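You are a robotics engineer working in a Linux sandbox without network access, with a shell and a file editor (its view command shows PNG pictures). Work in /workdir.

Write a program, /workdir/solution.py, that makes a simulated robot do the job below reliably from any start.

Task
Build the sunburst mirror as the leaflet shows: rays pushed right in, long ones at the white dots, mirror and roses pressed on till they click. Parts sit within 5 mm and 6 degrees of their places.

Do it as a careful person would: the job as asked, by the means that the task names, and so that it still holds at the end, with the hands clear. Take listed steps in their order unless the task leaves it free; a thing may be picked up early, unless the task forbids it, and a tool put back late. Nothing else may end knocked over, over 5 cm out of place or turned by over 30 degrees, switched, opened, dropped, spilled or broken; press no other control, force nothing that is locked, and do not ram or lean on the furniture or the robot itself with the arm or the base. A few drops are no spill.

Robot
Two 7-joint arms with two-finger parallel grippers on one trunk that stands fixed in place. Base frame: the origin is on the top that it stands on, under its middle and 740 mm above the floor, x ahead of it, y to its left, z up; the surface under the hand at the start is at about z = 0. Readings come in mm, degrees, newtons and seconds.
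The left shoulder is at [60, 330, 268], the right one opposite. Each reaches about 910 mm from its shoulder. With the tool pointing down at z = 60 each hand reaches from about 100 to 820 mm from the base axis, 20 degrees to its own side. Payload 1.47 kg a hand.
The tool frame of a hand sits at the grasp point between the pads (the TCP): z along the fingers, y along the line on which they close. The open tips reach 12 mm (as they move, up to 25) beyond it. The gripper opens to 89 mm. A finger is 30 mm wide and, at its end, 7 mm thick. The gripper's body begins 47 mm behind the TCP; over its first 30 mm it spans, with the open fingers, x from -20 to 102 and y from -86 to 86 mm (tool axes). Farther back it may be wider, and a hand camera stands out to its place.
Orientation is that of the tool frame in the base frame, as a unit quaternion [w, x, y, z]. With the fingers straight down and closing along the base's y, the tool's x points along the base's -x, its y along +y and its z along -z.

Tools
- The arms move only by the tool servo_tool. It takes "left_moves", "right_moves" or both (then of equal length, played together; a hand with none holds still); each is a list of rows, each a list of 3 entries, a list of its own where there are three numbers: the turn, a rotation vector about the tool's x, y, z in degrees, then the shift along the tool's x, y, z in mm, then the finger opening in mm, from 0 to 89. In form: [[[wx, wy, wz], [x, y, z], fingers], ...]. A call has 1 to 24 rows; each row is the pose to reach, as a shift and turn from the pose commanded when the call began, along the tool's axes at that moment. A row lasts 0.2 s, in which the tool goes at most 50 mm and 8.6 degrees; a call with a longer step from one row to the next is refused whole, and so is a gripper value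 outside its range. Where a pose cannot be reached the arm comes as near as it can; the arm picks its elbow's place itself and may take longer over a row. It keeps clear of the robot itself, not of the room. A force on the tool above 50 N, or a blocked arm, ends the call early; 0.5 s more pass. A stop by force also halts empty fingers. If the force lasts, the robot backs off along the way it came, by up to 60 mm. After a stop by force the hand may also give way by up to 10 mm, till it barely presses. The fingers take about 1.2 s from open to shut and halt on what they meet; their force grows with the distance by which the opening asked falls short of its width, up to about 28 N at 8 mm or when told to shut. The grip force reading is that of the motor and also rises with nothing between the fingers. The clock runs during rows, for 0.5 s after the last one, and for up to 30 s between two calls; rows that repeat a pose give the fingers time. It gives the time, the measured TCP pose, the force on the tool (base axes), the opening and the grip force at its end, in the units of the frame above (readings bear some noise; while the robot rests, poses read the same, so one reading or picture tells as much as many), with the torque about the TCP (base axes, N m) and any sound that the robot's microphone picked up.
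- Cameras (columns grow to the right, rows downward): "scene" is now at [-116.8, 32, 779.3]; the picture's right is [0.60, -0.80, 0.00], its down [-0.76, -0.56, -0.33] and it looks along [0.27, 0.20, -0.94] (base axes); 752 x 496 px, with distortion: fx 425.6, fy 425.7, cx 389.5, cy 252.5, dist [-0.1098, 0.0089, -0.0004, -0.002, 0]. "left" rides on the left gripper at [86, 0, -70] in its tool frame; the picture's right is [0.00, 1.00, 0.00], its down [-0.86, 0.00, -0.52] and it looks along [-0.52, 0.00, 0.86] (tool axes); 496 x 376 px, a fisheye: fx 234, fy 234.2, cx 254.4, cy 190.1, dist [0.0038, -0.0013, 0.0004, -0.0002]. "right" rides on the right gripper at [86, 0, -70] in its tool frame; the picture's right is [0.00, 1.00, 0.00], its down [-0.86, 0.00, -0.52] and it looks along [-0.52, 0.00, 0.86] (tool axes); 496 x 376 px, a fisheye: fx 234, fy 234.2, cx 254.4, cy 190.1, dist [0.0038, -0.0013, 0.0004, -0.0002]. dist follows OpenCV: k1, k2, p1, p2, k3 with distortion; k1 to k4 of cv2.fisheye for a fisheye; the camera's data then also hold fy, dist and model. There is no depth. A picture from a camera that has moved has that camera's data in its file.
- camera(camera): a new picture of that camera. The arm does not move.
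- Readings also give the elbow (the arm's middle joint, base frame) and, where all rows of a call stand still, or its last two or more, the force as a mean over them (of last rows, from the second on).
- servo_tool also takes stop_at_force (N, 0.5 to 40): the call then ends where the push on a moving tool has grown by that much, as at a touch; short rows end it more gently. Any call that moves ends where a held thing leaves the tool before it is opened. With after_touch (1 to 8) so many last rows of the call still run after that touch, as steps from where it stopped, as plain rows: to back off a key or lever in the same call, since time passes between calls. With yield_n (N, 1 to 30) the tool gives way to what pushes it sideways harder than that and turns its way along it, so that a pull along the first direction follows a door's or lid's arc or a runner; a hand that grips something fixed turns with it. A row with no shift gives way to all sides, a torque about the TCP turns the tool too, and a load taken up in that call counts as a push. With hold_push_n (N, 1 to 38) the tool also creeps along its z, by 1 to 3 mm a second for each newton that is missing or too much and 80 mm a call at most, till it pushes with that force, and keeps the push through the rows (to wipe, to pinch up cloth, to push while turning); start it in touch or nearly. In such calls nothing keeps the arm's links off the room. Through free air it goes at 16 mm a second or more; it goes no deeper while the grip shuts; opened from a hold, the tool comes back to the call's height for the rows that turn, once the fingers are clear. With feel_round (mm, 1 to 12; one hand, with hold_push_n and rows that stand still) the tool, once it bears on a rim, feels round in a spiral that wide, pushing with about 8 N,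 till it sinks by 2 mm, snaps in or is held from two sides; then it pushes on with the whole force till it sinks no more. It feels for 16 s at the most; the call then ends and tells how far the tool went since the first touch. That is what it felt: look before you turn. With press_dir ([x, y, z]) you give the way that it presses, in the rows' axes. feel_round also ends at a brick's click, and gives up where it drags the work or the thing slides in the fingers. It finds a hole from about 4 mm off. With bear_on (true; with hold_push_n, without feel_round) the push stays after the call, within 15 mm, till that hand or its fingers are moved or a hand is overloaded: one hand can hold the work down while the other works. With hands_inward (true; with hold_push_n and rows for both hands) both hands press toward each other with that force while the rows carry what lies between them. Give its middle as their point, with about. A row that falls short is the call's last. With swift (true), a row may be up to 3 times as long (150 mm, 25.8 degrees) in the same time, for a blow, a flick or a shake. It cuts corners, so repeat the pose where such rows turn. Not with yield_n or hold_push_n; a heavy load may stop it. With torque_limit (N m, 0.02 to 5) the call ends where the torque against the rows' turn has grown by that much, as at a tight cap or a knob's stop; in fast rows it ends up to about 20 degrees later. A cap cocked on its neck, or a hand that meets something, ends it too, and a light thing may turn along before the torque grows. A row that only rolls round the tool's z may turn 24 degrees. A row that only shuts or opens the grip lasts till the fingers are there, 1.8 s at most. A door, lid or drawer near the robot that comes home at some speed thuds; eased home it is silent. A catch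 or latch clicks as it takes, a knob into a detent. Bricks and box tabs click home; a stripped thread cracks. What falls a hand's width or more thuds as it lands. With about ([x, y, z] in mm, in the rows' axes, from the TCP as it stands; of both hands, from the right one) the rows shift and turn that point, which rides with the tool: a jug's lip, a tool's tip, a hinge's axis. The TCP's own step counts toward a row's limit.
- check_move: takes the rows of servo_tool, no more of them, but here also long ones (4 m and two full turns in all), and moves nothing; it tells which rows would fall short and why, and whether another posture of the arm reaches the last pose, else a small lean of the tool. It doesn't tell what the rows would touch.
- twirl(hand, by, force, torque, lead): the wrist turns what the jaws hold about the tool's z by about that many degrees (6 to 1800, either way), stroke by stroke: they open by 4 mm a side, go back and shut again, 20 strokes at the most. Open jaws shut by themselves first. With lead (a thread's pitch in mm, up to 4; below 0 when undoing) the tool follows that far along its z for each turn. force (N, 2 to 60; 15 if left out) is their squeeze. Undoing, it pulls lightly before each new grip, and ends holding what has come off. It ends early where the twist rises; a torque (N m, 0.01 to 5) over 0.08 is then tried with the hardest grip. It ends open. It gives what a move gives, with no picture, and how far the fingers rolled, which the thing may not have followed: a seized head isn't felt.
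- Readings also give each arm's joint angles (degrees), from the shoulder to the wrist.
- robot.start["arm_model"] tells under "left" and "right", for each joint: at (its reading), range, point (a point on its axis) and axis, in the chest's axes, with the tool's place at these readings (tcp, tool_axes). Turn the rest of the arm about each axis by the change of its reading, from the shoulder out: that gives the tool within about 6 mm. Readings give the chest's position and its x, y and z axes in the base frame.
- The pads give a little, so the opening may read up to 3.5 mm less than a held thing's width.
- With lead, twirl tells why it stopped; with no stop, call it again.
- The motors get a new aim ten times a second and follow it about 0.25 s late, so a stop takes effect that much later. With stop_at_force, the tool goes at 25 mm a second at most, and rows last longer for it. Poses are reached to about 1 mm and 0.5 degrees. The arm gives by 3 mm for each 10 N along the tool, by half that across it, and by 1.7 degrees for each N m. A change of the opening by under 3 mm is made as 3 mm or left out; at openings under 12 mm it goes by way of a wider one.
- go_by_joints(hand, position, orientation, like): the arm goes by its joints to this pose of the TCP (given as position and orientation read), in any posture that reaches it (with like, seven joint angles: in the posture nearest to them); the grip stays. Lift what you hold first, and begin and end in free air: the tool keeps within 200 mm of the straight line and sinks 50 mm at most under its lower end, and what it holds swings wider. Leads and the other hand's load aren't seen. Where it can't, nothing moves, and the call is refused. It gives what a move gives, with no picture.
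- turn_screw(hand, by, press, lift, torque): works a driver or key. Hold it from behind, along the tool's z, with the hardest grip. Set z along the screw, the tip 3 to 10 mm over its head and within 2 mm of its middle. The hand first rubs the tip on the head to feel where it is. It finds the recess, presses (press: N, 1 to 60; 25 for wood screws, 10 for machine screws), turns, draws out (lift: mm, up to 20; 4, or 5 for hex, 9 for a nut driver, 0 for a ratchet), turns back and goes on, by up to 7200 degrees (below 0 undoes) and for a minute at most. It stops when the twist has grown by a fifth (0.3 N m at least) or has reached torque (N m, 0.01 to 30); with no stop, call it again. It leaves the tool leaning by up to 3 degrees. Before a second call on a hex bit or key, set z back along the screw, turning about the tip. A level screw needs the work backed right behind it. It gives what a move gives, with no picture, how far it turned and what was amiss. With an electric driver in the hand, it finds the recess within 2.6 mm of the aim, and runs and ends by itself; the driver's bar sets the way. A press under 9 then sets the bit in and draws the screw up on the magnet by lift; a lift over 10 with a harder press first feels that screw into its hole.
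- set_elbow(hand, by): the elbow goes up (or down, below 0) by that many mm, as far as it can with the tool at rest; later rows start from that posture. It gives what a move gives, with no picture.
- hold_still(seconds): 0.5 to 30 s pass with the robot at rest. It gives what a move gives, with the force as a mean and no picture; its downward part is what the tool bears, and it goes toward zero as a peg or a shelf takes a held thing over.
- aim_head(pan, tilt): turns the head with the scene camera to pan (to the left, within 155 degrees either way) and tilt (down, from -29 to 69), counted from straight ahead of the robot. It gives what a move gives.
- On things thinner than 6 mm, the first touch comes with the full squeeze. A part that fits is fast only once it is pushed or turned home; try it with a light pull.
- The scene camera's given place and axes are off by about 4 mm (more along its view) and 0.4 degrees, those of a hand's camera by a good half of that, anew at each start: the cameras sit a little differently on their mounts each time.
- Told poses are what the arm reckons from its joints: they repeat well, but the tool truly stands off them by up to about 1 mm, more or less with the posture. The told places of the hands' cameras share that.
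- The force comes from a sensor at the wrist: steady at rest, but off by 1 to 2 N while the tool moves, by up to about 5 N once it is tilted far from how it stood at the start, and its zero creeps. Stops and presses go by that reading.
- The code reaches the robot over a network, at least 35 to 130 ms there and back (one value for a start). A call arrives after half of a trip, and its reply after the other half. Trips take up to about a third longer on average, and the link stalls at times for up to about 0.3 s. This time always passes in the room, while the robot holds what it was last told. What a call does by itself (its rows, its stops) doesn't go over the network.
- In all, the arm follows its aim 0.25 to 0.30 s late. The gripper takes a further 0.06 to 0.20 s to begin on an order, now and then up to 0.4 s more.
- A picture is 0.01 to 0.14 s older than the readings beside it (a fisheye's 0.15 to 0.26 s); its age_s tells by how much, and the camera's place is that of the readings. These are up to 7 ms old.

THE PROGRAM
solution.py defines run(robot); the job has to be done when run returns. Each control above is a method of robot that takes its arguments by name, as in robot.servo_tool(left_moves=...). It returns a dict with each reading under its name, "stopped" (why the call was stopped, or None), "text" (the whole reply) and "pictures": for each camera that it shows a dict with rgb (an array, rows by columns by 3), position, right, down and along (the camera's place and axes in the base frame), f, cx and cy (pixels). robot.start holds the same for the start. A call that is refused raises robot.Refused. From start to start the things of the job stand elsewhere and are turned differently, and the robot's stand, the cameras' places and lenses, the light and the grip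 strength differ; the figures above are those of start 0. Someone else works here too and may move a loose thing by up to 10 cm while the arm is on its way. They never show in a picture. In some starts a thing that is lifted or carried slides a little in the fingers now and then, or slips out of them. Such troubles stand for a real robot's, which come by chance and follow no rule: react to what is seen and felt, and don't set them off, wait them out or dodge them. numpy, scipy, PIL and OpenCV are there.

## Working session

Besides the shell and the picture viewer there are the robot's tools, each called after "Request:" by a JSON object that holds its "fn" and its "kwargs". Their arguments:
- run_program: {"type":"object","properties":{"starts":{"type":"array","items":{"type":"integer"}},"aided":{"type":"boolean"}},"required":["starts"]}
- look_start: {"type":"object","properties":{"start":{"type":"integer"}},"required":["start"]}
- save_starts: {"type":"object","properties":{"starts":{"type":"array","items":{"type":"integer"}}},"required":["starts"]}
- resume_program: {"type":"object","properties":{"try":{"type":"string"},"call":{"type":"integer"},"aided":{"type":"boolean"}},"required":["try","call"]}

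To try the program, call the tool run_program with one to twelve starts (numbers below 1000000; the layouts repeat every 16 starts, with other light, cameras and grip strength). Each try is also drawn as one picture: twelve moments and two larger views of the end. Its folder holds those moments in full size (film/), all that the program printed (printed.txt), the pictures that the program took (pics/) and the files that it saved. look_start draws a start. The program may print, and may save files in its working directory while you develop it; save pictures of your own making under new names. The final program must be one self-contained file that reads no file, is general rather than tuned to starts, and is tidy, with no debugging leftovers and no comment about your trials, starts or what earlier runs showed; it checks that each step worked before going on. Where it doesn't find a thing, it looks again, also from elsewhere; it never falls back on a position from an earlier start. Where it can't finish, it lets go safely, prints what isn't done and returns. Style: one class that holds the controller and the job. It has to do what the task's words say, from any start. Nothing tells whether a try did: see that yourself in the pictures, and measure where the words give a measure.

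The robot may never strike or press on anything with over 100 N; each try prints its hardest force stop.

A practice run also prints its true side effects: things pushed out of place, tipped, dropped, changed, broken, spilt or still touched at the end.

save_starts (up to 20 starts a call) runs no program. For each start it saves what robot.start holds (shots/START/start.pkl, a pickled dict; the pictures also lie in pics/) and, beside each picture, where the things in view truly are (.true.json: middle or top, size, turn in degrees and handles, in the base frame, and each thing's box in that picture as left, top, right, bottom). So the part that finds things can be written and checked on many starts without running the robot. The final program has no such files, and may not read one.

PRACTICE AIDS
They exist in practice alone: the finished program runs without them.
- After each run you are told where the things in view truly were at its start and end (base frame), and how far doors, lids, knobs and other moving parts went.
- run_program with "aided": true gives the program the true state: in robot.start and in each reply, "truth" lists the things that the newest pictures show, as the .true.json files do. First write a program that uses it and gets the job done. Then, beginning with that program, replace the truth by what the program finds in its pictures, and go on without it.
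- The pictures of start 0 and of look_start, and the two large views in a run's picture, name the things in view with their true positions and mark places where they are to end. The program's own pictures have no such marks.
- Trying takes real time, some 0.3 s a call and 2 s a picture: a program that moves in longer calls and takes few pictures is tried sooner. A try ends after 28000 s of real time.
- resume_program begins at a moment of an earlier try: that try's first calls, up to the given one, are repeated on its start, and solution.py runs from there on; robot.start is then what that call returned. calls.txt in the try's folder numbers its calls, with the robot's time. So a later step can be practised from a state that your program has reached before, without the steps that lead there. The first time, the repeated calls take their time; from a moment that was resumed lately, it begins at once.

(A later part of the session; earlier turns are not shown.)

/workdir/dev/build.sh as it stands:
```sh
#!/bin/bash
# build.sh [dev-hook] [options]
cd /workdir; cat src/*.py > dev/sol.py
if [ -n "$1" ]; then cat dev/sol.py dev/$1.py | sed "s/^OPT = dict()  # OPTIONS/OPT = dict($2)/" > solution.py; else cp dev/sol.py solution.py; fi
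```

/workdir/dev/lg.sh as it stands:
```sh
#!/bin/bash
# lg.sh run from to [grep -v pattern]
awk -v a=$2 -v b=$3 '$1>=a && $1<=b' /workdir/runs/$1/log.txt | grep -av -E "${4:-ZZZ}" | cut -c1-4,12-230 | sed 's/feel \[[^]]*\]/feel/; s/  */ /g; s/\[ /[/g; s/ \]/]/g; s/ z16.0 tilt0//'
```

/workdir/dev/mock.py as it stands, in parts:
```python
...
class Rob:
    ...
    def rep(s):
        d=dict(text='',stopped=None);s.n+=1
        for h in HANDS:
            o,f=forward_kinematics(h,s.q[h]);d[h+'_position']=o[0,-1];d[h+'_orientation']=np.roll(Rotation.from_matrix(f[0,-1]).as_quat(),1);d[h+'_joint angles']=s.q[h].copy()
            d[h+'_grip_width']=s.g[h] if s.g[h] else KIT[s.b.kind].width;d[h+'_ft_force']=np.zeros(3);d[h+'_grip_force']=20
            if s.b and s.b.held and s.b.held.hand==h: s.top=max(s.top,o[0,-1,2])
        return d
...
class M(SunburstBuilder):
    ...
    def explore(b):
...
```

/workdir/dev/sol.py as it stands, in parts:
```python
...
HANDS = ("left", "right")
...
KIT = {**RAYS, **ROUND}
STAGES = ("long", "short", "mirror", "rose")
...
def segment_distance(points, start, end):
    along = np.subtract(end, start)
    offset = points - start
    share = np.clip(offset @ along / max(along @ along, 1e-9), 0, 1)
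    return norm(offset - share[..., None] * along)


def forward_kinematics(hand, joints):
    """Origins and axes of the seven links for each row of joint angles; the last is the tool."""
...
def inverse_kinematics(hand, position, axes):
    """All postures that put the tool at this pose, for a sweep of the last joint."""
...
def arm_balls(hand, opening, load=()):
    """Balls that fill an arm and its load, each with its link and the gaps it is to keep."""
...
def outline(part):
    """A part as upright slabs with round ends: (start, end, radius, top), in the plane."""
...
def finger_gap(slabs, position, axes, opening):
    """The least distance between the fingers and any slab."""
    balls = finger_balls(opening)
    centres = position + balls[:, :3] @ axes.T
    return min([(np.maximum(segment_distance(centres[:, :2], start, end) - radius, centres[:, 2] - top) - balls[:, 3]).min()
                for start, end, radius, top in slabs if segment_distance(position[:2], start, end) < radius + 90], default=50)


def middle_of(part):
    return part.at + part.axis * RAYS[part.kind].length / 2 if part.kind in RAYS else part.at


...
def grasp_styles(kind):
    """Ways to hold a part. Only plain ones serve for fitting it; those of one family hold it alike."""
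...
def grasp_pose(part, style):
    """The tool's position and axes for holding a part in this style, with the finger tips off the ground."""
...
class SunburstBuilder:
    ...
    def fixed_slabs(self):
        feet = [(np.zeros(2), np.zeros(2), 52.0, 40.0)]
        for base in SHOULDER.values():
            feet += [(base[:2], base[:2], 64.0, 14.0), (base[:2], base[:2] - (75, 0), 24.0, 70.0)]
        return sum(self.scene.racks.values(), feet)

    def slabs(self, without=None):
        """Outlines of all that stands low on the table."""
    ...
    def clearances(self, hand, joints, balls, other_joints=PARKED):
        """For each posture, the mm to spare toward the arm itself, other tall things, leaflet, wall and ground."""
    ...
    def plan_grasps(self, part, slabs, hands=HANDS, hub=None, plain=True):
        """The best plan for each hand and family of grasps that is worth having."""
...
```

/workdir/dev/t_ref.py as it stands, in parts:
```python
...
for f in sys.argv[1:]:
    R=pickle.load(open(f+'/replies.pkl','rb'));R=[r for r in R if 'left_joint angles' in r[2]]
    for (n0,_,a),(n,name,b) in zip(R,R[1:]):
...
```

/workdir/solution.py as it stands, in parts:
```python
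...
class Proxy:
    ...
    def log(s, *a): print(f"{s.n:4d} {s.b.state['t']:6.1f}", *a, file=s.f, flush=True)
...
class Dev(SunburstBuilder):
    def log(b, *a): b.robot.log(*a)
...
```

```bash
cd /workdir; cat > dev/sh.sh <<'E'
#!/bin/bash
# sh.sh run from to : one-line summary
/workdir/dev/lg.sh $1 ${2:-0} ${3:-9999} 'feel|grip|posture|inhand|  part |sits|  hub|scene|inspect|touch|calib' | sed 's/REFUSED.*/REF/' | cut -c1-100 | sed 's/take /t /; s/ right / R /; s/ left / L /; s/\[[-0-9. ]*\] \[/[/; s/, /,/g; s/servo_tool None//; s/\[0,0,0,0\]//; s/ long/ l/; s/ short/ s/; s/\. / /g; s/\[0,60,120,180,240,300,30,90,150,210,270,330\]/all/' | tr '\n' ';' | sed 's/; */; /g; s/  */ /g'; echo
E
chmod +x dev/sh.sh; dev/sh.sh 021_start0; dev/sh.sh 021_start9 0 330; dev/sh.sh 021_start10 0 420; dev/lg.sh 021_start0 100 262 'feel|grip|posture|hub' | grep -a -E 'sits|inhand|part|TROU|touch' | cut -c1-90
```

```text
 0 explore; 29 site [352 682 0.] 0.0 82 all; 55 t hub L [210,0,0,0] 27; 67 lay hub L [352 682 0.] 7; 77 FIT l 0; 77 t l L 58; 107 FIT l 60; 107 t l L [0,30,10,0] 57; 116 lay l L [68 731.9 7.2] 7; 122 t l L 7; 147 FIT l 120; 147 t l L [0,15,0,0] 33; 174 PUSH l 60 3.5; 194 FIT l 180; 194 t l L [0,30,0,0] 31; 202 lay l L [68 732 7.2] 11; 209 t l L 6; 212 TROUBLE a part (long) is not where it was; 212 explore; 245 FIT l 180; 245 t l L 3; 248 t l L 1; 272 FIT l 240; 272 t l L [180,0,0,0] 61; 281 lay l L [52 699.9 7.2] 31; 287 t l L 12; 316 FIT l 300; 316 t l L [180,-15,0,0] 55; 340 PUSH l 300 3.2; 364 FIT s 30; 364 t s L 32; 393 FIT s 90; 393 t s L 30; 404 REF; 405 REF; 407 REF; 435 PUSH l 60 8.5; 457 PUSH l 120 7.2; 474 SQUARE 8.4 8.1; 483 PUSH l 0 5.1; 507 SQUARE 8.4 8.1; 515 PUSH s 90 6.3; 532 SQUARE 8.4 8.1; 539 PUSH s 30 4.8; 560 t hub L 5; 568 lay hub L [352 682 0.]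 1; 581 FIT s 150; 581 t s L 36; 587 t s L 23; 616 FIT s 210; 616 t s L 45; 622 t s L 36; 630 REF; 631 REF; 633 REF; 653 FIT s 270; 653 t s L [180,0,0,0] 40; 658 t s L [180,0,0,0] 38; 682 FIT s 330; 682 TROUBLE a part (short) is out of reach; 682 explore; 713 PUSH l 300 3.4; 733 PUSH l 240 2.9; 735 FIT s 330; 735 TROUBLE a part (short) is out of reach; 735 explore; 765 FIT s 330; 765 TROUBLE a part (short) is out of reach; 765 explore; 795 FIT s 330; 795 TROUBLE a part (short) is out of reach; 
 0 explore; 29 site [384 242 0.] 40.0 183 all; 56 t rose R [150,0,0,0] 7; 65 lay rose R [260 12 0.] 4; 71 t hub L 6; 84 lay hub L [384 242 0.] 7; 93 FIT l 0; 93 t l L 73; 105 TROUBLE the L arm has no clear way; 106 lay l L [212.1 -100 7.2] 35; 107 !! servo_tool stopped in row 20 (left hand): the force on the tool changed by as much as was as; 109 explore; 147 FIT l 0; 147 t l L 72; 160 REF; 160 TROUBLE the L arm has no clear way; 161 lay l L [243.9 -100 7.2] 36; 162 REF; 163 !! servo_tool stopped in row 20 (left hand): the force on the tool changed by as much as was as; 165 explore; 201 FIT l 0; 201 t l L 71; 208 t l L 53; 215 TROUBLE the L arm has no clear way; 216 lay l L [212.1 -84 7.2] 34; 217 !! servo_tool stopped in row 20 (left hand): the force on the tool changed by as much as was as; 219 explore; 255 FIT l 0; 255 t l L 71; 272 REF; 274 REF; 278 lay l L [243.9 -100 7.2] 33; 284 FIT l 0; 284 t l L 11; 288 t l L 3; 311 FIT l 60; 311 t l R [0,-15,20,0] 51; 323 lay l R [259.9 -84 7.2] 9; 330 t l L 10; 
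 0 explore; 29 site [408 -580 0.] 30.0 265 all; 65 t hub R [180,0,0,0] 57; 78 lay hub R [408 -580 0.] 33; 89 t hub R 2; 97 lay hub R [408 -580 0.] 1; 106 FIT l 0; 106 t l R 8; 134 FIT l 60; 134 t l R 13; 162 FIT l 120; 162 t l R [0,0,10,0] 26; 172 lay l R [227.9 -788 7.2] 5; 179 t l R 2; 205 FIT l 180; 205 t l R 18; 233 FIT l 240; 233 t l R 26; 262 FIT l 300; 262 t l R [180,0,10,0] 46; 271 lay l R [163.9 -756 7.2] 4; 279 t l R 4; 306 PUSH l 300 1.5; 332 PUSH l 180 2.6; 357 FIT s 30; 357 t s R 27; 365 lay s R [212 -788 6.2] 5; 372 t s R 1; 380 lay s R [212 -788 6.2] 1; 386 t s R 0; 394 lay s R [196 -804 6.2] 1; 400 t s R 1; 408 lay s R [228 -804 6.2] 1; 414 t s R 1; 
 111 part long [163.6 474.4 18.] moved 4.7 mf-1.0 err [1.6 0.4] -0.8 z18.0 tilt0
 116 inhand long [0. 0.1 -0.] tilt 14 w 8.1 27.5
 125 part long [71.2 730.3 7.2] moved 3.7 mf1.5 err [1.2 0.3] 0.3 z7.0 tilt9
 130 inhand long [0.3 0.4 0.1] tilt 7 w 8.1 27.8
 132 sits long 0 True [82.6 0. 18.9] [0.8 0. -0.]
 138 touch -0.0
 150 part long [4.9 495.2 18.] moved 6.5 mf0.0 err [0.9 0.2] 0.2 z18.0 tilt0
 155 inhand long [-0.1 1.2 0.5] tilt 1 w 8.1 28.1
 158 sits long 0 True [79.1 0. 38.2] [0.3 0. 0.1]
 164 touch 0.28
 197 part long [124.6 479.7 18.] moved 3.8 mf-0.6 err [0.6 0.7] -0.6 z18.0 tilt0
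 202 inhand long [1.1 -0.3 0.7] tilt 2 w 8.1 27.3
 212 TROUBLE a part (long) is not where it was
 248 part long [70.1 731.8 7.3] moved 11.0 mf0.5 err [1.1 -0.2] -0.4 z7.0 tilt2
 250 part long [70.1 731.9 7.2] moved 0.4 mf1.2 err [1.1 -0.1] -0.2 z7.0 tilt2
 255 inhand long [-0.4 -0.3 0.1] tilt 3 w 8.1 27.6
 257 sits long 0 True [82.2 -0. 18.5] [-1. 0. 0.]
 262 touch 0.72
```

```bash
cd /workdir; cat src/20_vision.py
```

```text
# ---------------------------------------------------------------- pictures

def ramp(values, none, full):
    return np.clip((values - none) / (full - none), 0, 1)


def blur(image, sigma):
    return cv2.GaussianBlur(image.astype(np.float32), (0, 0), sigma)


def read_picture(picture):
    """A picture's camera, and maps from 0 to 1 of the kit's colours, judged against the table's."""
    left, _, right = np.linalg.svd(np.array([picture["right"], picture["down"], picture["along"]]).T)
    levels = np.log(blur(picture["rgb"], 0.7) + 8)
    light, red, blue = levels[..., 1], levels[..., 0] - levels[..., 1], levels[..., 2] - levels[..., 1]
    cloth = (red + blue > 0.2) & (np.abs(red - blue) < 0.2) & (light > 4)
    if cloth.sum() > 2000:
        red, blue = red - np.median(red[cloth]) + 0.14, blue - np.median(blue[cloth]) + 0.16
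        light = light - np.median(light[cloth])
    else:
        light = light - 4.8
    neutral = ramp(red + blue, 0.2, 0.12) * ramp(blue, -0.3, -0.2)
    return Record(
        eye=np.array(picture["position"], float), axes=left @ right, fisheye=picture["model"] == "fisheye",
        focal=np.array([picture["f"], picture["fy"]]), middle=np.array([picture["cx"], picture["cy"]]),
        dist=np.array(picture["dist"], float), rgb=picture["rgb"], light=light,
        lit=(ndimage.minimum_filter(light, 5) > -2.1).astype(np.float32),
        table=ramp(red + blue, 0.13, 0.21) * ramp(red, 0.32, 0.26) * ramp(light, -1.5, -1.2),
        yellow=-blue, gold=ramp(blue, -0.25, -0.5) * ramp(red, 0.02, 0.1),
        pink=ramp(red, 0.5, 0.66) * ramp(blue, -0.05, 0.05),
        rose=ramp(red, 0.22, 0.32) * ramp(red, 0.72, 0.62) * ramp(blue, -0.16, -0.06) * ramp(light, 0.2, 0),
        green=ramp(red, 0.04, -0.08) * ramp(blue, -0.08, -0.2),
        dark=neutral * ramp(light, 0.15, -0.1), white=neutral * ramp(light, 0.05, 0.35))


def project(view, points):
    """Pixels of points; far off the picture for those that the lens doesn't see."""
    x, y, z = np.moveaxis((points - view.eye) @ view.axes, -1, 0)
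    k, off_axis = view.dist, np.hypot(x, y) + 1e-9
    angle = np.arctan2(off_axis, z)
    if view.fisheye:
        scale = angle * np.polyval([*k[3::-1], 1], angle ** 2) / off_axis
        u, v = x * scale, y * scale
    else:
        x, y = x / np.maximum(z, 1), y / np.maximum(z, 1)
        r2 = x * x + y * y
        scale = 1 + r2 * (k[0] + r2 * (k[1] + r2 * k[4]))
        u = x * scale + 2 * k[2] * x * y + k[3] * (r2 + 2 * x * x)
        v = y * scale + 2 * k[3] * x * y + k[2] * (r2 + 2 * y * y)
    pixels = np.stack([u, v], -1) * view.focal + view.middle
    return np.where((angle < (1.05 if view.fisheye else 0.9))[..., None], pixels, -999.0)


def sample(view, image, points):
    """An image's values where it shows these points, zero where it doesn't."""
    pixels = project(view, points)
    return ndimage.map_coordinates(image, [pixels[..., 1], pixels[..., 0]], order=1, output=np.float32)


def along_sight(view, point, z):
    """The point at height z that the camera sees in line with the given one."""
    return view.eye + (point - view.eye) * (z - view.eye[2]) / (point[2] - view.eye[2])


def level_grid(centre, half, step):
    """Points at the centre's height that cover a rectangle round it."""
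    x, y = (np.arange(-(h // step), h // step + 1) * step for h in np.broadcast_to(half, 2))
    return centre + np.stack(np.meshgrid(x, y, [0.0], indexing="ij"), -1)[:, :, 0]


def peaks(score, grid, least, size, most=40):
    """The places of a score map's local maxima, the best first."""
    rows, columns = np.nonzero((score == ndimage.maximum_filter(score, size)) & (score > least))
    return [grid[rows[i], columns[i]] for i in np.argsort(-score[rows, columns])[:most]]


def ring_mean(image, step, inner, outer):
    distance = norm(level_grid(np.zeros(3), outer, step))
    kernel = ((distance >= inner) & (distance <= outer)).astype(np.float32)
    return cv2.filter2D(image, -1, kernel / kernel.sum(), borderType=cv2.BORDER_CONSTANT)


def find_table(views):
    """The table's rectangle, with a map of where any camera saw its bare top. Near views set its edges."""
    grid = level_grid(np.array([100.0, 0, 0]), (800, 1300), 4.0)
    votes = np.array([sample(view, ndimage.grey_opening(view.table, 5), grid) for view in views])
    weights = np.array([sample(view, view.lit, grid) / norm(grid - view.eye) ** 4 for view in views])
    bare = votes.max(0) > 0.5
    labels, _ = ndimage.label(ndimage.binary_opening(bare, iterations=4))
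    top = (labels == np.bincount(labels[labels > 0]).argmax()) & ((weights * (votes - 0.4)).sum(0) > 0)
    top = grid[ndimage.binary_opening(top, iterations=3)]
    yaw = wrap(cv2.minAreaRect(top[:, :2].astype(np.float32))[2], 90)
    low, high = np.percentile(top @ turn(2, yaw), [0.15, 99.85], axis=0)
    return Record(centre=turn(2, yaw) @ (low + high) / 2, half=(high - low)[:2] / 2, yaw=yaw,
                  grid=grid, bare=bare.astype(np.float32))


def bare_at(table, points):
    cells = (points - table.grid[0, 0])[..., :2] / 4.0
    return ndimage.map_coordinates(table.bare, np.moveaxis(cells, -1, 0), order=1)


def find_leaflet(table):
    """The middle of the leaflet's front foot and the way to its back, from the table it covers."""
    half = LEAFLET.width / 2
    edge = [((0, side, 0), (1, 0, 0)) for side in np.linspace(25 - half, half - 25, 20)]
    edge += [((far, end * half, 0), (0, -end, 0)) for far in np.linspace(25, 125, 6) for end in (1, -1)]
    places, inward = np.array(edge).transpose(1, 0, 2)

    def best_fit(feet, yaws, gaps):
        gaps, fits = np.concatenate([gaps, np.negative(gaps)]), []
        for yaw in yaws:
            probes = (places + gaps[:, None, None] * inward) @ turn(2, yaw).T
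            score = -2 * (bare_at(table, feet[:, None, None] + probes).mean(2) * np.sign(gaps)).mean(1)
            fits.append(Record(score=score.max(), foot=feet[score.argmax()], yaw=yaw))
        return max(fits, key=lambda fit: fit.score)

    covered = ring_mean((1 - table.bare) * (table_inset(table, table.grid) > 0), 4.0, 0, 90)
    middle = np.median(table.grid[covered > 0.95 * covered.max()], 0)
    back = turn(2, table.yaw)[:, table.half.argmin()]
    back = back * np.sign(back @ (middle - table.centre))
    rough = best_fit(level_grid(middle - back * LEAFLET.depth / 2, 140, 10.0).reshape(-1, 3),
                     yaw_of(back) + np.arange(-40, 41, 4), [8, 16, 24])
    leaflet = best_fit(level_grid(rough.foot, 24, 2.0).reshape(-1, 3), rough.yaw + np.arange(-4, 4.1, 0.5), [2, 6])
    return Record(foot=leaflet.foot - 5 * heading(leaflet.yaw), yaw=leaflet.yaw, to_wall=back)


def find_vase(views, near):
    """The foot of a glass vase near this point, from the dark ring of its mouth; or None."""
    grid, ways = level_grid(at_height(near, VASE.height), 90, 1.5).reshape(-1, 3), heading(np.arange(0, 360, 22.5))
    score = np.zeros(len(grid))
    for view in views:
        inner, rim, outer = (sample(view, view.light, grid[:, None] + (VASE.mouth + off) * ways) for off in (-6, 0, 6))
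        score = np.maximum(score, np.percentile(np.minimum(inner, outer) - rim, 25, axis=1))
    return at_height(grid[score.argmax()], 0) if score.max() > 0.06 else None


def find_tall_things(views, table, leaflet, slabs):
    """Middles and radii of other things on the table. Glass shows as table that is nowhere plain."""
    grid = table.grid[::2, ::2]
    standing = (table_inset(table, grid) > 50) & (leaflet_distance(leaflet, grid) > 110)
    standing &= slab_distance(slabs, grid) > 110
    for view in views:
        rough = blur(np.abs(blur(view.light, 0.8) - blur(view.light, 2.5)), 2)
        if (view.table > 0.5).sum() > 2000:
            plain = (view.table > 0.5) & (rough < 1.5 * np.median(rough[view.table > 0.5]) + 0.001)
            plain = ndimage.binary_erosion(plain, iterations=4).astype(np.float32)
            for z in (0, 20, 45, 70):
                standing &= sample(view, plain, grid + z * UP) < 0.5
    labels, count = ndimage.label(ndimage.binary_opening(standing))
    things = []
    for blob in (grid[labels == label] for label in range(1, count + 1)):
        if len(blob) >= 12:
            vase, radius = find_vase(views, blob.mean(0)), np.clip(8 * np.sqrt(len(blob) / np.pi) + 30, 70, 105)
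            things.append((blob.mean(0), radius) if vase is None else (vase, VASE.radius))
    return things


def open_grid(view, scene, z):
    """Points over the table at height z, and which of them the view shows clear of the leaflet."""
    grid = level_grid(at_height(scene.table.centre, z), np.abs(turn(2, scene.table.yaw)[:2, :2]) @ scene.table.half + 60, 2.0)
    coarse = grid[::4, ::4]
    seen = (sample(view, view.lit, coarse) > 0.9) & (norm(coarse - view.eye) < 2.8 * view.focal[0])
    seen &= norm(coarse - view.eye) < 1.9 * (view.eye[2] - z)
    for height in np.arange(z, min(LEAFLET.height, view.eye[2]), 16):
        share = (height - z) / (view.eye[2] - z)
        seen &= leaflet_distance(scene.leaflet, coarse + share * (view.eye - coarse)) > 8
    return grid, seen.repeat(4, 0).repeat(4, 1)[:grid.shape[0], :grid.shape[1]]


def sighting(view, kind, at, score, **more):
    """A part as one view shows it; nearer views tell its place better."""
    return Record(kind=kind, at=at, score=score * (1 if view.fisheye else 0.4), weight=score / norm(at - view.eye) ** 2, **more)


def spot_rays(view, scene, kind):
    """Rays, each as its tip and the way to its head: a head's colour with a gold rod of the right length."""
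    ray = RAYS[kind]
    grid, seen = open_grid(view, scene, 15.0)
    colour = getattr(view, ray.colour)
    gold, ways = blur(view.gold, 0.6), heading(np.arange(0, 360, 1.5))[:, None]
    across = np.cross(ways, UP)
    rod = ways * np.linspace(ray.head_at - ray.rod + 6, ray.head_at - 10, 24)[:, None]
    beyond = ways * np.array([-28, -24, -20, -16, *(ray.head_at + np.array([14, 18, 22, 26]))])[:, None]
    heads = sample(view, colour, grid)
    found = []
    for head in peaks((ring_mean(heads, 2.0, 0, 7) - 0.7 * ring_mean(heads, 2.0, 14, 18)) * seen, grid, 0.25, 7):
        along = sample(view, gold, head + rod)
        beside = np.mean([sample(view, gold, head + rod + side * across) for side in (11, -11)], (0, 2))
        ends = sample(view, gold, head + beyond).reshape(-1, 2, 4).mean(2).max(1)
        fit = along.reshape(-1, 3, 8).mean(2).min(1) - beside - ends - sample(view, view.gold, head[None])
        if kind == "short":
            fit -= sample(view, view.pink, head + beyond).max(1)
        best = fit.argmax()
        if fit[best] > 0.35:
            near = np.clip(fit - 0.8 * fit[best], 0, None) * (ways[:, 0] @ ways[best, 0] > 0.98)
            way = heading(yaw_of(near @ ways[:, 0]))
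            found.append(sighting(view, kind, head + ray.head_at * way, fit[best], axis=-way))
    return found


def spot_roses(view, scene):
    grid, seen = open_grid(view, scene, 19.0)
    petals = sample(view, view.rose, grid)
    score = ring_mean(petals - 3 * sample(view, view.pink, grid), 2.0, 0, 16) - ring_mean(petals, 2.0, 24, 30)
    score *= seen & (table_inset(scene.table, grid) > 0)
    return [sighting(view, "rose", at_height(at, 0), 1.0, yaw=0.0) for at in peaks(score, grid, 0.4, 15)]


def spot_mirror(view, scene):
    """The mirror: a disc that hides the table, with gold on its rim and none inside."""
    grid, seen = open_grid(view, scene, 5.0)
    gold, table = sample(view, view.gold, grid), sample(view, view.table, grid)
    score = ring_mean(table, 2.0, 34, 40) - 2 * ring_mean(table, 2.0, 0, 29)
    score -= 3 * ring_mean(gold + sample(view, view.rose, grid), 2.0, 0, 18)
    score *= seen & (ring_mean(gold, 2.0, 23, 31) > 0.03) & (table_inset(scene.table, grid) > 0)
    return [sighting(view, "mirror", at_height(at, 0), 1.0, yaw=0.0) for at in peaks(score, grid, 0.55, 21)]


def spot_hub(view, scene):
    """The hub: a dark disc with six bright dots. Its yaw is that of a dot."""
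    grid, seen = open_grid(view, scene, DOT_Z)
    light = sample(view, view.light, grid)
    dark = sample(view, view.dark * view.lit, grid)
    dots = np.clip(blur(light, 1) - ndimage.grey_opening(blur(light, 1), 7), 0, 0.5) * 2
    dots = ndimage.maximum_filter(dots * (1 - ring_mean(sample(view, view.gold, grid), 2.0, 0, 5)), 2)
    likely = seen & (ring_mean(dark, 2.0, 34, 64) > 0.4) & (table_inset(scene.table, grid) > 0)
    cells = np.argwhere(likely & (ring_mean(sample(view, view.table, grid), 2.0, 34, 62) < 0.1))
    if not len(cells):
        return []
    yaws = np.arange(0, 360, 2.0)
    ring = cells[:, None] + 31 + np.rint(heading(yaws)[:, :2] * DOT_RING / 2).astype(int)
    round_ring = np.pad(dots, 31)[ring[..., 0], ring[..., 1]].reshape(-1, 6, 30)
    score = np.sort(round_ring, 1)[:, 1:4].mean(1) - round_ring.mean((1, 2))[:, None]
    cell, turned = np.unravel_index(score.argmax(), score.shape)
    if score[cell, turned] < 0.3:
        return []
    return [sighting(view, "hub", at_height(grid[tuple(cells[cell])], 0), score[cell, turned], yaw=yaws[turned])]


def spot(view, scene, kind):
    if kind in RAYS:
        return spot_rays(view, scene, kind)
    return {"hub": spot_hub, "mirror": spot_mirror, "rose": spot_roses}[kind](view, scene)


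def merge_sightings(sightings):
    """One record for each part, the best attested first."""
    parts = []
    for seen in sorted(sightings, key=lambda seen: -seen.weight):
        same = [part for part in parts if norm((middle_of(part) - middle_of(seen))[:2]) < 22]
        if same:
            same[0].score += seen.score
        else:
            parts.append(Record(**vars(seen)))
    return sorted(parts, key=lambda part: -part.score)


def find_dots(view, hub):
    """The white dots of a roughly known hub: their angles on the hub, and where they are seen."""
    angles, places = [], []
    for angle in range(0, 360, 60):
        grid = level_grid(hub.at + DOT_RING * heading(hub.yaw + angle) + DOT_Z * UP, 12, 0.4)
        light = np.exp(2.2 * sample(view, view.light, grid))
        contrast = ring_mean(light, 0.4, 0, 3.2) / (ring_mean(light, 0.4, 4.8, 6) + 1e-3)
        dot = grid.reshape(-1, 3)[(contrast * (norm(grid - grid.mean((0, 1))) < 5.5)).argmax()]
        for _ in range(3):
            distance = norm(grid - dot)
            bright, dim = np.median(light[distance < 2.5]), np.median(light[(distance > 5.5) & (distance < 7)])
            weight = ramp((light - dim) / max(bright - dim, 1e-3), 0.25, 0.55) * (distance < 5.6)
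            dot = np.tensordot(weight + 1e-9, grid, 2) / (weight + 1e-9).sum()
        spread = np.linalg.eigvalsh(np.cov((grid - dot).reshape(-1, 3)[:, :2].T, aweights=weight.ravel() + 1e-9))
        if bright > 1.8 * dim and 1.8 < spread[0] and spread[1] < min(8, 2.2 * spread[0]):
            angles.append(angle)
            places.append(dot)
    return np.array(angles, float), np.reshape(places, (-1, 3))


def measure_hub(view, scene, yaw_near):
    """The hub's exact place from its dots, or None. Its yaw is that of the dot nearest to the yaw given."""
    for hub in spot_hub(view, scene):
        angles, dots = find_dots(view, hub)
        while len(dots) >= 3:
            model = np.c_[np.ones(len(dots)), np.exp(1j * np.radians(angles))]
            centre, spoke = np.linalg.lstsq(model, dots @ (1, 1j, 0), rcond=None)[0]
            misfit = np.abs(model @ (centre, spoke) - dots @ (1, 1j, 0))
            if misfit.max() < min(2 * np.median(misfit) + 0.4, 2.0):
                yaw = yaw_near + wrap(np.angle(spoke, deg=True) - yaw_near, 60)
                return Record(kind="hub", at=np.array([centre.real, centre.imag, 0]), yaw=yaw, pixels=project(view, dots),
                              angles=angles + np.angle(spoke, deg=True) - yaw, scale=abs(spoke) / DOT_RING, misfit=misfit.max())
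            angles, dots = angles[misfit < misfit.max()], dots[misfit < misfit.max()]
    return None


def peg_angles(view, hub):
    """The angles on the hub of the three dots at which the roses' pegs stand."""
    pegs = hub.at + PEG_RING * heading(hub.yaw + np.arange(0, 360, 60)) + (PEG_TOP - 2) * UP
    wood = np.maximum(ramp(view.yellow, 0, 0.3), view.rose)
    seen = sample(view, wood, pegs[:, None, None] + level_grid(np.zeros(3), 2, 1.0)).mean((1, 2))
    return range(60 if np.median(seen[1::2]) > np.median(seen[::2]) else 0, 360, 120)


def remount(view, mount):
    """The view with its camera shifted (mm) and turned (degrees) along the camera's own axes."""
    return Record(**{**vars(view), "eye": view.eye + view.axes @ mount[:3],
                     "axes": view.axes @ Rotation.from_rotvec(mount[3:], degrees=True).as_matrix()})


def fit_mount(views, hubs):
    """How a hand's camera truly sits: the shift and turn under which all its views of the hub agree."""
    def misfit(guess):
        errors = [guess[:3] / (2.5, 2.5, 5), guess[3:6] / 0.3, guess[9:] / 0.3]
        for view, hub, wobble in zip(views, hubs, guess[9:].reshape(-1, 3)):
            dots = at_height(guess[6:8], DOT_Z) + wobble + DOT_RING * heading(guess[8] + hub.angles)
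            errors.append((project(remount(view, guess[:6]), dots) - hub.pixels).ravel() / 0.3)
        return np.concatenate(errors)

    start = np.concatenate([np.zeros(6), hubs[0].at[:2], [hubs[0].yaw], np.zeros(3 * len(views))])
    return least_squares(misfit, start, loss="soft_l1", f_scale=2.0).x[:6]


def falling_edge(stations, values, level):
    """Where the values first sink below the level, or None if they start there or never do."""
    first = np.argmax(values < level)
    if first == 0:
        return None
    return np.interp(level, values[[first, first - 1]], stations[[first, first - 1]])


def rod_end(view, start, way, reach):
    """How far from a point on a gold rod its gold ends in the given direction, or None."""
    stations = np.arange(0, reach, 0.25)
    across = np.cross(way, start - view.eye)
    line = start + stations[:, None] * way
    tint = np.mean([sample(view, view.yellow, line + side * across / norm(across)) for side in (-1.5, 0, 1.5)], 0)
    rod = np.median(tint[:24])
    end = falling_edge(stations, tint, 0.6 * rod) if rod > 0.3 else None
    if end is None or end > reach - 4:
        return None
    beyond = np.median(tint[(stations > end + 1.5) & (stations < end + 4)])
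    near = stations > end - 3
    return falling_edge(stations[near], tint[near], (rod + beyond) / 2) or end


def centre_on_rod(view, part, first):
    """The ray moved sideways onto the gold of its rod from that far along it on, or None."""
    stations, sides = np.arange(first, RAYS[part.kind].rod - 5, 2.0), np.arange(-11, 11.1, 0.5)
    for _ in range(2):
        across = heading(yaw_of(part.axis) + 90)
        tint = sample(view, view.yellow, part.at + stations[:, None, None] * part.axis + sides[:, None] * across)
        gold = ramp(tint / max(np.median(tint.max(1)), 0.45), 0.55, 0.8)
        middle = gold @ sides / (gold.sum(1) + 1e-6)
        stray = (gold * (np.abs(sides - middle[:, None]) > 6.5)).sum(1)
        clean = (gold.sum(1) > 5) & (stray < 0.12 * gold.sum(1))
        if clean.sum() < 0.3 * len(stations):
            return None
        offset, slope = least_squares(lambda line: line[0] + line[1] * stations[clean] - middle[clean],
                                      [0, 0], loss="soft_l1", f_scale=0.3).x
        axis = part.axis + slope * across
        part = Record(kind=part.kind, at=part.at + offset * across, axis=axis / norm(axis))
    return part


def tip_shift(view, part):
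    """How much farther along its axis the ray's tip is seen than it should be, or None."""
    end = rod_end(view, part.at + 20 * part.axis, -part.axis, 44)
    sight = part.at - view.eye
    end_face = ROD_RADIUS * abs(sight @ part.axis) / norm(np.cross(sight, part.axis))
    return None if end is None else 20 - end + end_face


def head_shift(view, part):
    """How much farther along its axis the ray's head is seen than it should be, or None."""
    ray = RAYS[part.kind]
    head = part.at + ray.head_at * part.axis
    if part.kind == "short":
        end = rod_end(view, part.at + (ray.rod - 20) * part.axis, part.axis, 54)
        lean = (view.eye - head) @ part.axis / norm(view.eye - head)
        lean = lean / np.sqrt(1 - lean ** 2)
        hidden = ray.head_radius * np.hypot(1, lean) if lean > 0.58 else 6.9 + ROD_RADIUS * lean
        return None if end is None else ray.rod - 20 + end + hidden - ray.head_at
    grid = head + level_grid(np.zeros(3), (44, 12), 0.5) @ turn(2, yaw_of(part.axis)).T
    pink = sample(view, view.pink, grid)
    return (np.tensordot(pink, grid, 2) / pink.sum() - head) @ part.axis if pink.sum() / 4 > 150 else None


def measure_ray(view, seen, heights):
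    """A loose ray's exact place, or None. Its seeming length tells which pair of heights its tip and head are at."""
    ray, lies = RAYS[seen.kind], []
    for pair in heights:
        tip, head = (along_sight(view, end, z) for end, z in zip((seen.at, seen.at + ray.head_at * seen.axis), pair))
        lie = centre_on_rod(view, Record(kind=seen.kind, at=tip, axis=(head - tip) / norm(head - tip)), 10)
        at_tip, at_head = (tip_shift(view, lie), head_shift(view, lie)) if lie else (None, None)
        if at_tip is not None:
            lies.append(Record(kind=lie.kind, at=lie.at + at_tip * lie.axis, axis=lie.axis,
                               misfit=9.0 if at_head is None else at_head - at_tip))
    return min(lies, key=lambda lie: abs(lie.misfit), default=None)


def measure_round(view, seen):
    """The exact place of the mirror or a rose: the middle of its outline."""
    image, z, reach = (1 - view.table, 5.0, 35) if seen.kind == "mirror" else (view.rose, 20.0, 23)
    centre = seen.at + z * UP
    for _ in range(4):
        grid = level_grid(centre, reach, 0.5)
        weight = sample(view, image, grid) * (norm(grid - centre) < reach) + 1e-9
        centre = np.tensordot(weight, grid, 2) / weight.sum()
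    return Record(kind=seen.kind, at=centre - z * UP, yaw=0.0)


def find_racks(table, rays):
    """For each kind of ray that lies side by side, the rails of its rack as slabs."""
    rails = {}
    for kind, shape in RAYS.items():
        own = [ray for ray in rays if ray.kind == kind]
        rows = [[other for other in own if other.axis @ ray.axis > 0.99 and abs((other.at - ray.at) @ ray.axis) < 22
                 and norm(other.at - ray.at) < 5.5 * RACK_PITCH] for ray in own]
        row = max(rows, key=len, default=[])
        if len(row) < 3:
            continue
        axis = heading(yaw_of(np.mean([ray.axis for ray in row], 0)))
        across = np.cross(UP, axis)
        places = np.array([ray.at @ across for ray in row])
        gaps = 5 - round(np.ptp(places) / RACK_PITCH)
        start = axis * np.median([ray.at @ axis for ray in row]) + across * (places.min() + places.max()) / 2
        lines = start + np.multiply.outer(shape.rails, axis)[:, None] + np.linspace(-114, 114, 40)[:, None] * across
        lines = min((lines + (gap - gaps / 2) * RACK_PITCH * across for gap in range(max(gaps, 0) + 1)),
                    key=lambda moved: bare_at(table, moved).mean())
        rails[kind] = [(line[0, :2], line[-1, :2], 7.0, RACK_Z) for line in lines]
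        rails[kind] += [(*lines[:, end, :2], 7.0, 6.0) for end in (0, -1)]
    return rails


def in_clear_view(view, point):
    """Whether a hand's camera sees the point steeply from above, well clear of the fingers."""
    right, down, along = (point - view.eye) @ view.axes / norm(point - view.eye)
    return -0.9 < down / along < 0.12 and abs(right) < 0.6 and (view.eye - point)[2] > 0.82 * norm(view.eye - point)


def measure_fit(view, seat):
    """How far the ray at this seat stands out and its middle aside; zeros for a mirror or rose; None for no part."""
    if seat.kind == "rose":
        return (0, 0) if sample(view, view.rose, level_grid(seat.at + 20 * UP, 9, 1.0)).mean() > 0.4 else None
    if seat.kind == "mirror":
        return (0, 0) if sample(view, view.gold, seat.at + 9 * UP + 26.5 * heading(np.arange(360))).mean() > 0.25 else None
    ray = RAYS[seat.kind]
    lying = Record(kind=seat.kind, at=seat.at, axis=seat.axis + (ray.head_radius - HOLE_Z) / ray.head_at * UP)
    lying = centre_on_rod(view, lying, HOLE_DEPTH + 10)
    gap = head_shift(view, lying) if lying and norm(lying.at - seat.at) < 5 else None
    if gap is None or not -6 < gap < HOLE_DEPTH - 1:
        return None
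    return gap, (middle_of(lying) - middle_of(seat)) @ np.cross(UP, seat.axis)
```

```bash
cd /workdir; cat dev/mock.py; cat dev/ed.py
```

```text
"""Offline run of the planning with perfect kinematics and no vision."""
import sys,time,pickle,copy,collections;sys.path.insert(0,'/workdir/dev')
from sol import *
np.set_printoptions(precision=0,suppress=True,linewidth=200)
W=pickle.load(open('/workdir/dev/worlds.pkl','rb'))
class Rob:
    class Refused(Exception):pass
    def __init__(s): s.q={h:PARKED.copy() for h in HANDS};s.g={h:89 for h in HANDS};s.n=0;s.b=None;s.worst=np.full(6,999.);s.top=0;s.start=s.rep()
    def rep(s):
        d=dict(text='',stopped=None);s.n+=1
        for h in HANDS:
            o,f=forward_kinematics(h,s.q[h]);d[h+'_position']=o[0,-1];d[h+'_orientation']=np.roll(Rotation.from_matrix(f[0,-1]).as_quat(),1);d[h+'_joint angles']=s.q[h].copy()
            d[h+'_grip_width']=s.g[h] if s.g[h] else KIT[s.b.kind].width;d[h+'_ft_force']=np.zeros(3);d[h+'_grip_force']=20
            if s.b and s.b.held and s.b.held.hand==h: s.top=max(s.top,o[0,-1,2])
        return d
    def go_by_joints(s,hand,position,orientation,like): s.q[hand]=np.array(like);return s.rep()
    def servo_tool(s,**k):
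        h='left' if 'left_moves' in k else 'right';rows=k[h+'_moves'];assert len(rows)<=24
        o,f=forward_kinematics(h,s.q[h]);o,f=o[0,-1],f[0,-1];last=np.zeros(3)
        for w,x,g in rows:
            assert norm(np.array(x)-last)<=50;last=np.array(x)
            s.q[h]=follow(h,s.q[h][None],o+f@x,f@Rotation.from_rotvec(w,degrees=True).as_matrix())[0];s.g[h]=g
        s.worst=np.minimum(s.worst,s.b.clearances(h,s.q[h][None],arm_balls(h,max(g,10)))[0])
        return s.rep()
class M(SunburstBuilder):
    kind='hub'
    def explore(b):
        if b.scene:
            b.cnt['trouble']+=1
            if not b.site: raise RuntimeError('nosite')
            return
        t,l,ta,p=copy.deepcopy(W[b.s]);b.hub=p[0];b.loose=p[1:];ta={4:[(np.array([-185,876,0.]),37.)],15:[(np.array([491,-878,0.]),37.)]}.get(b.s,ta);b.scene=Record(table=t,leaflet=l,tall=ta,racks=find_racks(t,b.loose))
        for x in b.loose:
            if x.kind in RAYS:x.at[2]=18
        b.first=b.slabs()
        if hasattr(b,'cnt'): b.site=b.choose_site()
    def look(b,c): return None
    def see_hub(b,v): return 0
    def see_part(b,v,p): b.kind=p.kind;return 0
    def sits_well(b,v): return True
    def calibrate(b,h): b.mounts[h]=0;b.uncalibrated.remove(h)
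    def set_hub(b,p): b.cnt['hub']+=1;return super().set_hub(p)
    def lay_aside(b,t): b.cnt['aside_'+b.held.part.kind]+=1;return super().lay_aside(t)
    def press(b,*a): return True
    def inspect(b,places):
        for p in places: p.home=p.filled;p.gap=0
    def touch_down(b,*a): return 0
    def choose_site(b):
        t=time.time();r=super().choose_site();b.ts=time.time()-t;return r
    def fetch(b,parts,goals):
        g=super().fetch(parts,goals);b.log.append(f"{g.hand[0]}{g.cost:.0f}");return g
def draw(b):
    t=b.scene.table;S=0.42;im=np.full((int(800*S),int(1500*S),3),255,np.uint8)
    P=lambda p:(int((750-(p[1]-t.centre[1]))*S),int((400-(p[0]-t.centre[0]))*S))
    cv2.rectangle(im,P(t.centre[:2]-t.half),P(t.centre[:2]+t.half),(240,215,225),-1);l=b.scene.leaflet
    cv2.fillPoly(im,[np.array([P(l.foot+turn(2,l.yaw)@(x,y,0)) for x,y in((0,-218),(0,218),(210,218),(210,-218))])],(200,200,200))
    for c,r in b.scene.tall: cv2.circle(im,P(c),int(r*S),(255,160,0),2)
    for sl,col in((b.first,(170,170,170)),(b.slabs(),(0,0,200)),(b.fixed_slabs(),(0,0,0))):
        for a,e,r,_ in sl: cv2.line(im,P(a),P(e),col,max(1,int(2*r*S)))
    cv2.putText(im,str(b.s),(5,25),0,0.9,(0,120,0),2);return im
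if __name__=='__main__':
  for s in map(int,sys.argv[1:] or range(16)):
    r=Rob();b=M(r);r.b=b;b.s=s;b.cnt=collections.Counter();b.log=[];b.ts=0;t=time.time()
    import sol;sol.PATIENCE=9
    b.build()
    print(s,b.site and (b.site.at[:2],b.site.yaw,round(b.site.cost),len(b.site.lanes),round(b.site.turning)),dict(b.cnt),' '.join(b.log),'calls',r.n,'worst',r.worst,'top',round(r.top),'t',round(b.ts),round(time.time()-t),flush=True)
    cv2.imwrite(f'/tmp/w{s}.png',draw(b))
import glob
class Ed:
    def __init__(s): s.t={p:open(p).read() for p in sorted(glob.glob('/workdir/src/*.py'))+['/workdir/dev/hook.py','/workdir/dev/mock.py']}
    def find(s,a):
        c=[p for p in s.t if a in s.t[p] and 'src' in p] or [p for p in s.t if a in s.t[p]];assert len(c)==1,c;return c[0]
    def rep(s,a,b,n=1):
        try: p=s.find(a);assert n==0 or s.t[p].count(a)==n,s.t[p].count(a);s.t[p]=s.t[p].replace(a,b)
        except Exception as e: print('FAILED rep',repr(a[:70]),e)
    def cut(s,a,b,new):
        try: p=s.find(a);t=s.t[p];assert t.count(a)==1,t.count(a);i=t.index(a);j=t.index(b,i+1) if b else len(t);s.t[p]=t[:i]+new+t[j:]
        except Exception as e: print('FAILED cut',repr(a[:70]),e)
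    def __enter__(s): return s
    def __exit__(s,e,*_):
        for p,t in s.t.items(): open(p,'w').write(t)
```

```bash
cd /workdir; cat > dev/st.py <<'E'
"""load(run, call) -> builder in the state of that moment, with a mock robot."""
import sys,glob,re;sys.path.insert(0,'/workdir/dev')
from mock import *
def load(run,call):
    calls=sorted(int(re.findall(r'state(\d+)',f)[0]) for f in glob.glob(f'/workdir/runs/{run}/state*.pkl'));call=max(c for c in calls if c<=call)
    d=pickle.load(open(f'/workdir/runs/{run}/state{call}.pkl','rb'));w=pickle.load(open(f"/workdir/runs/{run}/world{d['world']}.pkl",'rb'))
    r=Rob();b=M(r);r.b=b;b.cnt=collections.Counter();b.log=[];b.s=run
    b.scene=Record(table=w[0],leaflet=w[1],tall=w[2],racks=d.pop('racks'));vars(b).update(d)
    b.R={n:o for n,name,o in pickle.load(open(f'/workdir/runs/{run}/replies.pkl','rb'))}
    o=b.R[max(n for n in b.R if n<=call and 'left_joint angles' in b.R[n])]
    for h in HANDS: r.q[h]=np.array(o[h+'_joint angles'],float)
    b.state=r.rep();b.first=b.slabs();return b
def world(s):
    r=Rob();b=M(r);r.b=b;b.s=s;b.explore();b.cnt=collections.Counter();b.log=[];return b
def why(b,part,hands=HANDS,top=6):
    out=[];slabs=b.slabs(without=part)
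    for h in hands:
        for st in grasp_styles(part.kind):
            pose=grasp_pose(part,st)
            if pose is None: continue
            p,a=pose;op=KIT[part.kind].opening;g=finger_gap(slabs,p,a,op);q=inverse_kinematics(h,p,a)
            if not len(q): continue
            c=b.clearances(h,q,arm_balls(h,max(op,44)));i=c.min(1).argmax()
            out.append((min(c[i].min(),g),h,(st.spin,st.pitch,st.roll,st.slide),round(g,1),c[i],q[i]))
    for o in sorted(out,key=lambda o:-o[0])[:top]: print(*o[1:])
E
dev/build.sh; cat > /tmp/w1.py <<'E'
from st import *
b=load('021_start0',682);p=[p for p in b.loose if p.kind=='short'][0];print(middle_of(p),b.scene.leaflet);why(b,p,['right'],4)
for s in range(16):
    b=world(s);bad=[]
    for p in list(b.loose):
        sl=b.fixed_slabs()+[x for q in b.loose if q.kind!=p.kind and STAGES.index(q.kind)>STAGES.index(p.kind) for x in outline(q)]
        pl=b.plan_grasps(p,sl,plain=False);c=min([x.cost for x in pl.values()],default=999)
        if c>75: bad.append(f'{p.kind}{middle_of(p)[:2]}{c:.0f}')
        if c==999: print(s,p.kind,middle_of(p));why(b,p,top=3)
    print(s,*bad)
E
cd dev; PYTHONPATH=. python3 /tmp/w1.py | sed 's/  */ /g; s/\. / /g; s/\.\]/]/g; s/\[ /[/g'
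```

```text
Traceback (most recent call last):
  File "/tmp/w1.py", line 1, in <module>
    from st import *
  File "/workdir/dev/st.py", line 3, in <module>
    from mock import *
  File "/workdir/dev/mock.py", line 3, in <module>
    from sol import *
  File "/workdir/dev/sol.py", line 9, in <module>
    import cv2
ModuleNotFoundError: No module named 'cv2'
```

```bash
cd /workdir; cat > dev/py <<'E'
#!/bin/bash
cd /workdir/dev; OMP_NUM_THREADS=1 OPENBLAS_NUM_THREADS=1 PYTHONPATH=/workdir/dev:$PYTHONPATH python3 "$@" 2>&1 | sed 's/  */ /g; s/\. / /g; s/\.\]/]/g; s/\[ /[/g; s/array//g'
E
chmod +x dev/py; dev/py /tmp/w1.py
```

```text
[-27 -141 15] namespace(foot=([402., 210., 0]), yaw=np.float64(0.0), to_wall=([1., 0., 0]))
right (0, 30, 0, 0) -3.8 [-4 44 385 426 77 1] [-100 30 -117 173 -158 -5 -144]
right (0, 30, -10, 0) -4.0 [33 47 390 433 66 16] [-114 37 -94 165 -158 -14 -138]
right (180, 15, -20, 0) -4.2 [42 13 240 222 65 15] [157 -98 -96 165 -75 89 -126]
right (0, 30, 0, -25) -4.3 [9 29 375 430 77 6] [-111 28 -92 170 163 -2 -90]
0
1
2
3
4
5 short [4 -478 18]
right (0, 30, 0, -25) -1.7 [20 76 283 472 84 23] [18 -63 -103 151 121 -76 54]
right (0, 30, -10, 0) -3.8 [53 96 246 360 66 50] [-48 53 -69 139 -139 -62 -78]
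right (0, 30, 0, 0) -3.8 [39 94 174 303 84 44] [-34 64 -78 144 -131 -65 -78]
5 short[81 -434]99 short[4 -478]999
6 mirror[38 446]80
7 rose[-10 -420]80
8 mirror [160 366 0]
left (330, -14, 0, 0) -1.6 [-3 103 55 186 63 8] [98 -24 -83 169 135 -38 -150]
left (270, 28, 0, 0) -0.9 [-3 82 71 161 76 29] [55 -37 -103 159 152 -37 72]
left (60, -14, 0, 0) 2.5 [-5 99 81 210 63 12] [45 21 -94 167 -139 -37 150]
8 mirror[160 366]999
9 short[66 -475]76
10
11
12
13
14 mirror [62 427 0]
left (330, 28, 0, 0) -2.6 [-9 20 3 112 76 23] [-70 27 -65 161 -136 -46 -30]
left (210, 28, 0, 0) -1.6 [-11 65 95 242 76 26] [-102 23 57 160 142 -44 24]
left (90, -28, 0, 0) 23.2 [10 58 75 215 -13 20] [134 -25 129 152 -157 -43 150]
14 mirror[62 427]999
15
```

```bash
cd /workdir; cat > /tmp/w2.py <<'E'
from st import *
for run in sorted(glob.glob('/workdir/runs/021_*')):
    run=run.split('/')[-1];b=None
    for l in open(f'/workdir/runs/{run}/log.txt',errors='ignore'):
        if 'REFUSED' in l:
            n=int(l[:4]);b=b or load(run,n);v=re.findall(r'\[[^]]*\]',l);g=np.array(eval(v[0]));s=np.array(v[1].strip('[]').split(),float)
            o=b.R[max(k for k in b.R if k<n and 'left_joint angles' in b.R[k])];h='left' if np.abs(s-o['left_joint angles']).max()<1 else 'right'
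            q=np.linspace(s,g,30);c=b.clearances(h,q,arm_balls(h,o[h+'_grip_width']),np.array(o[HANDS[h=='left']+'_joint angles']));O,F=forward_kinematics(h,q);t=O[:,-1]
            print(run[9:],n,h[0],s,g,'own',c[[0,-1],0],round(c[:,0].min()),'tall',round(c[:,1].min()),'z',t[[0,-1],2],round(t[:,2].min()),'dev',round(segment_distance(t,t[0],t[-1]).max()))
E
dev/py /tmp/w2.py; grep -a -h -c posture runs/021_*/log.txt | tr '\n' ' '; grep -a -h posture runs/021_start{3,9}/log.txt | sed 's/  */ /g' | head -8
```

```text
0 404 l [4 29 82 127 -37 54 -134] [-30 -50 36 154 28 72 -53] own [93 53] 53 tall 55 z [122 201] 100 dev 78
0 405 l [4 29 82 127 -37 54 -134] [-9 -43 28 155 21 67 13] own [93 63] 63 tall 54 z [122 196] 93 dev 73
0 407 l [-8 17 78 120 -20 59 -116] [-47 -25 21 155 17 84 7] own [116 69] 69 tall 127 z [178 141] 121 dev 114
0 630 l [16 60 89 121 -64 74 -141] [14 5 59 128 -24 83 -72] own [113 106] 105 tall 21 z [109 157] 90 dev 40
0 631 l [16 60 89 121 -64 74 -141] [1 -8 56 114 12 70 -121] own [113 143] 113 tall 33 z [109 277] 107 dev 58
0 633 l [-9 39 98 118 -41 73 -149] [-21 -7 50 139 -20 73 -45] own [121 82] 82 tall 80 z [212 141] 118 dev 67
3 707 r [-22 -25 -62 151 149 -46 27] [-82 33 66 114 143 -57 -58] own [35 131] 35 tall 128 z [109 117] 101 dev 106
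3 709 r [-22 -26 -59 151 148 -45 26] [-82 33 66 114 143 -57 -58] own [37 131] 37 tall 129 z [108 117] 102 dev 102
3 710 r [-22 -26 -59 151 148 -45 26] [-76 26 61 116 153 -56 -42] own [37 132] 37 tall 129 z [108 133] 108 dev 102
3 712 r [-22 -24 -62 150 144 -41 25] [-82 33 66 114 143 -57 -58] own [69 131] 69 tall 139 z [105 117] 100 dev 100
3 714 r [-24 -24 -52 150 140 -33 21] [-82 33 66 114 143 -57 -58] own [92 131] 92 tall 159 z [122 117] 100 dev 74
5 323 r [18 50 81 116 -56 67 -153] [13 -49 27 146 12 65 -92] own [126 90] 90 tall 19 z [109 296] 97 dev 86
5 353 r [5 32 84 129 -40 55 -92] [-2 -31 48 147 24 56 -59] own [88 57] 57 tall 26 z [118 168] 94 dev 49
5 354 r [5 32 84 129 -40 55 -92] [-34 -41 51 143 26 63 -99] own [88 66] 66 tall 26 z [118 216] 105 dev 64
5 355 r [5 32 84 129 -40 55 -92] [-45 -27 69 141 22 106 -84] own [88 31] 31 tall 26 z [118 180] 107 dev 89
5 356 r [5 32 84 129 -40 55 -92] [-49 -27 62 147 -9 77 -97] own [88 45] 45 tall 26 z [118 162] 98 dev 117
5 839 r [65 13 -102 148 -144 -42 8] [122 0 -90 151 -148 -22 -65] own [101 86] 71 tall 133 z [91 57] 57 dev 39
5 840 r [65 13 -102 148 -144 -42 8] [119 -3 -98 154 -148 -30 -60] own [101 44] 43 tall 136 z [91 64] 64 dev 36
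5 842 r [70 17 -103 145 -149 -48 3] [122 0 -90 151 -148 -22 -65] own [91 86] 68 tall 133 z [108 57] 57 dev 38
7 771 r [-93 -45 -16 116 149 -26 8] [-134 -90 -6 154 70 -48 129] own [151 74] 74 tall 40 z [590 637] 580 dev 99
9 160 l [-158 -44 -60 159 135 -57 -81] [-163 26 -71 150 142 -76 111] own [58 43] 10 tall 19 z [109 270] 109 dev 49
9 162 l [-159 -45 -57 158 136 -59 -81] [-65 67 -135 147 131 -58 48] own [57 88] 57 tall 18 z [121 488] 107 dev 100
9 272 l [36 -32 -38 137 158 -71 119] [-56 26 79 128 146 -52 144] own [88 86] 86 tall 147 z [247 117] 112 dev 44
9 274 l [19 -28 -20 146 153 -77 111] [-56 26 79 128 146 -52 144] own [48 86] 48 tall 154 z [243 117] 112 dev 48
6 8 10 3 4 3 11 3  33 70.4 !! posture [-38.5 -1.3 11.4 108.2 0.6 80.6 -49.5] [-51.5, -1.4, 24.0, 108.3, 1.0, 80.5, -50.0]
 167 299.6 !! posture [ -42.1 -3. -1.8 140.4 -0.1 42.6 -134.6] [-30.8, -3.1, -13.1, 140.4, -1.2, 42.7, -133.9]
 395 720.3 !! posture [ -53.7 0. 10.4 136.9 -0. 43.1 -133.5] [-31.7, 0.1, -11.5, 136.8, -0.4, 43.2, -133.1]
 650 1186.0 !! posture [ -56. -1. 12.1 138.1 0.3 42.9 -134.3] [-33.3, -0.9, -10.7, 138.0, -0.4, 42.9, -133.9]
 31 68.0 !! posture [ 26.5 0.2 2.4 129.6 -0. 50.2 -115.2] [-4.6, 0.0, 33.5, 129.8, 0.1, 50.3, -115.2]
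 77 148.4 !! posture [ 24.9 0.1 -3.8 135.3 0. 44.6 73.2] [-8.1, 0.1, 29.3, 135.4, -0.5, 44.5, 73.9]
 315 583.6 !! posture [-61.3 -3.2 43.4 99.2 -22.4 89.2 -51.5] [-48.9, -2.5, 31.9, 99.0, -23.4, 89.8, -50.7]
```

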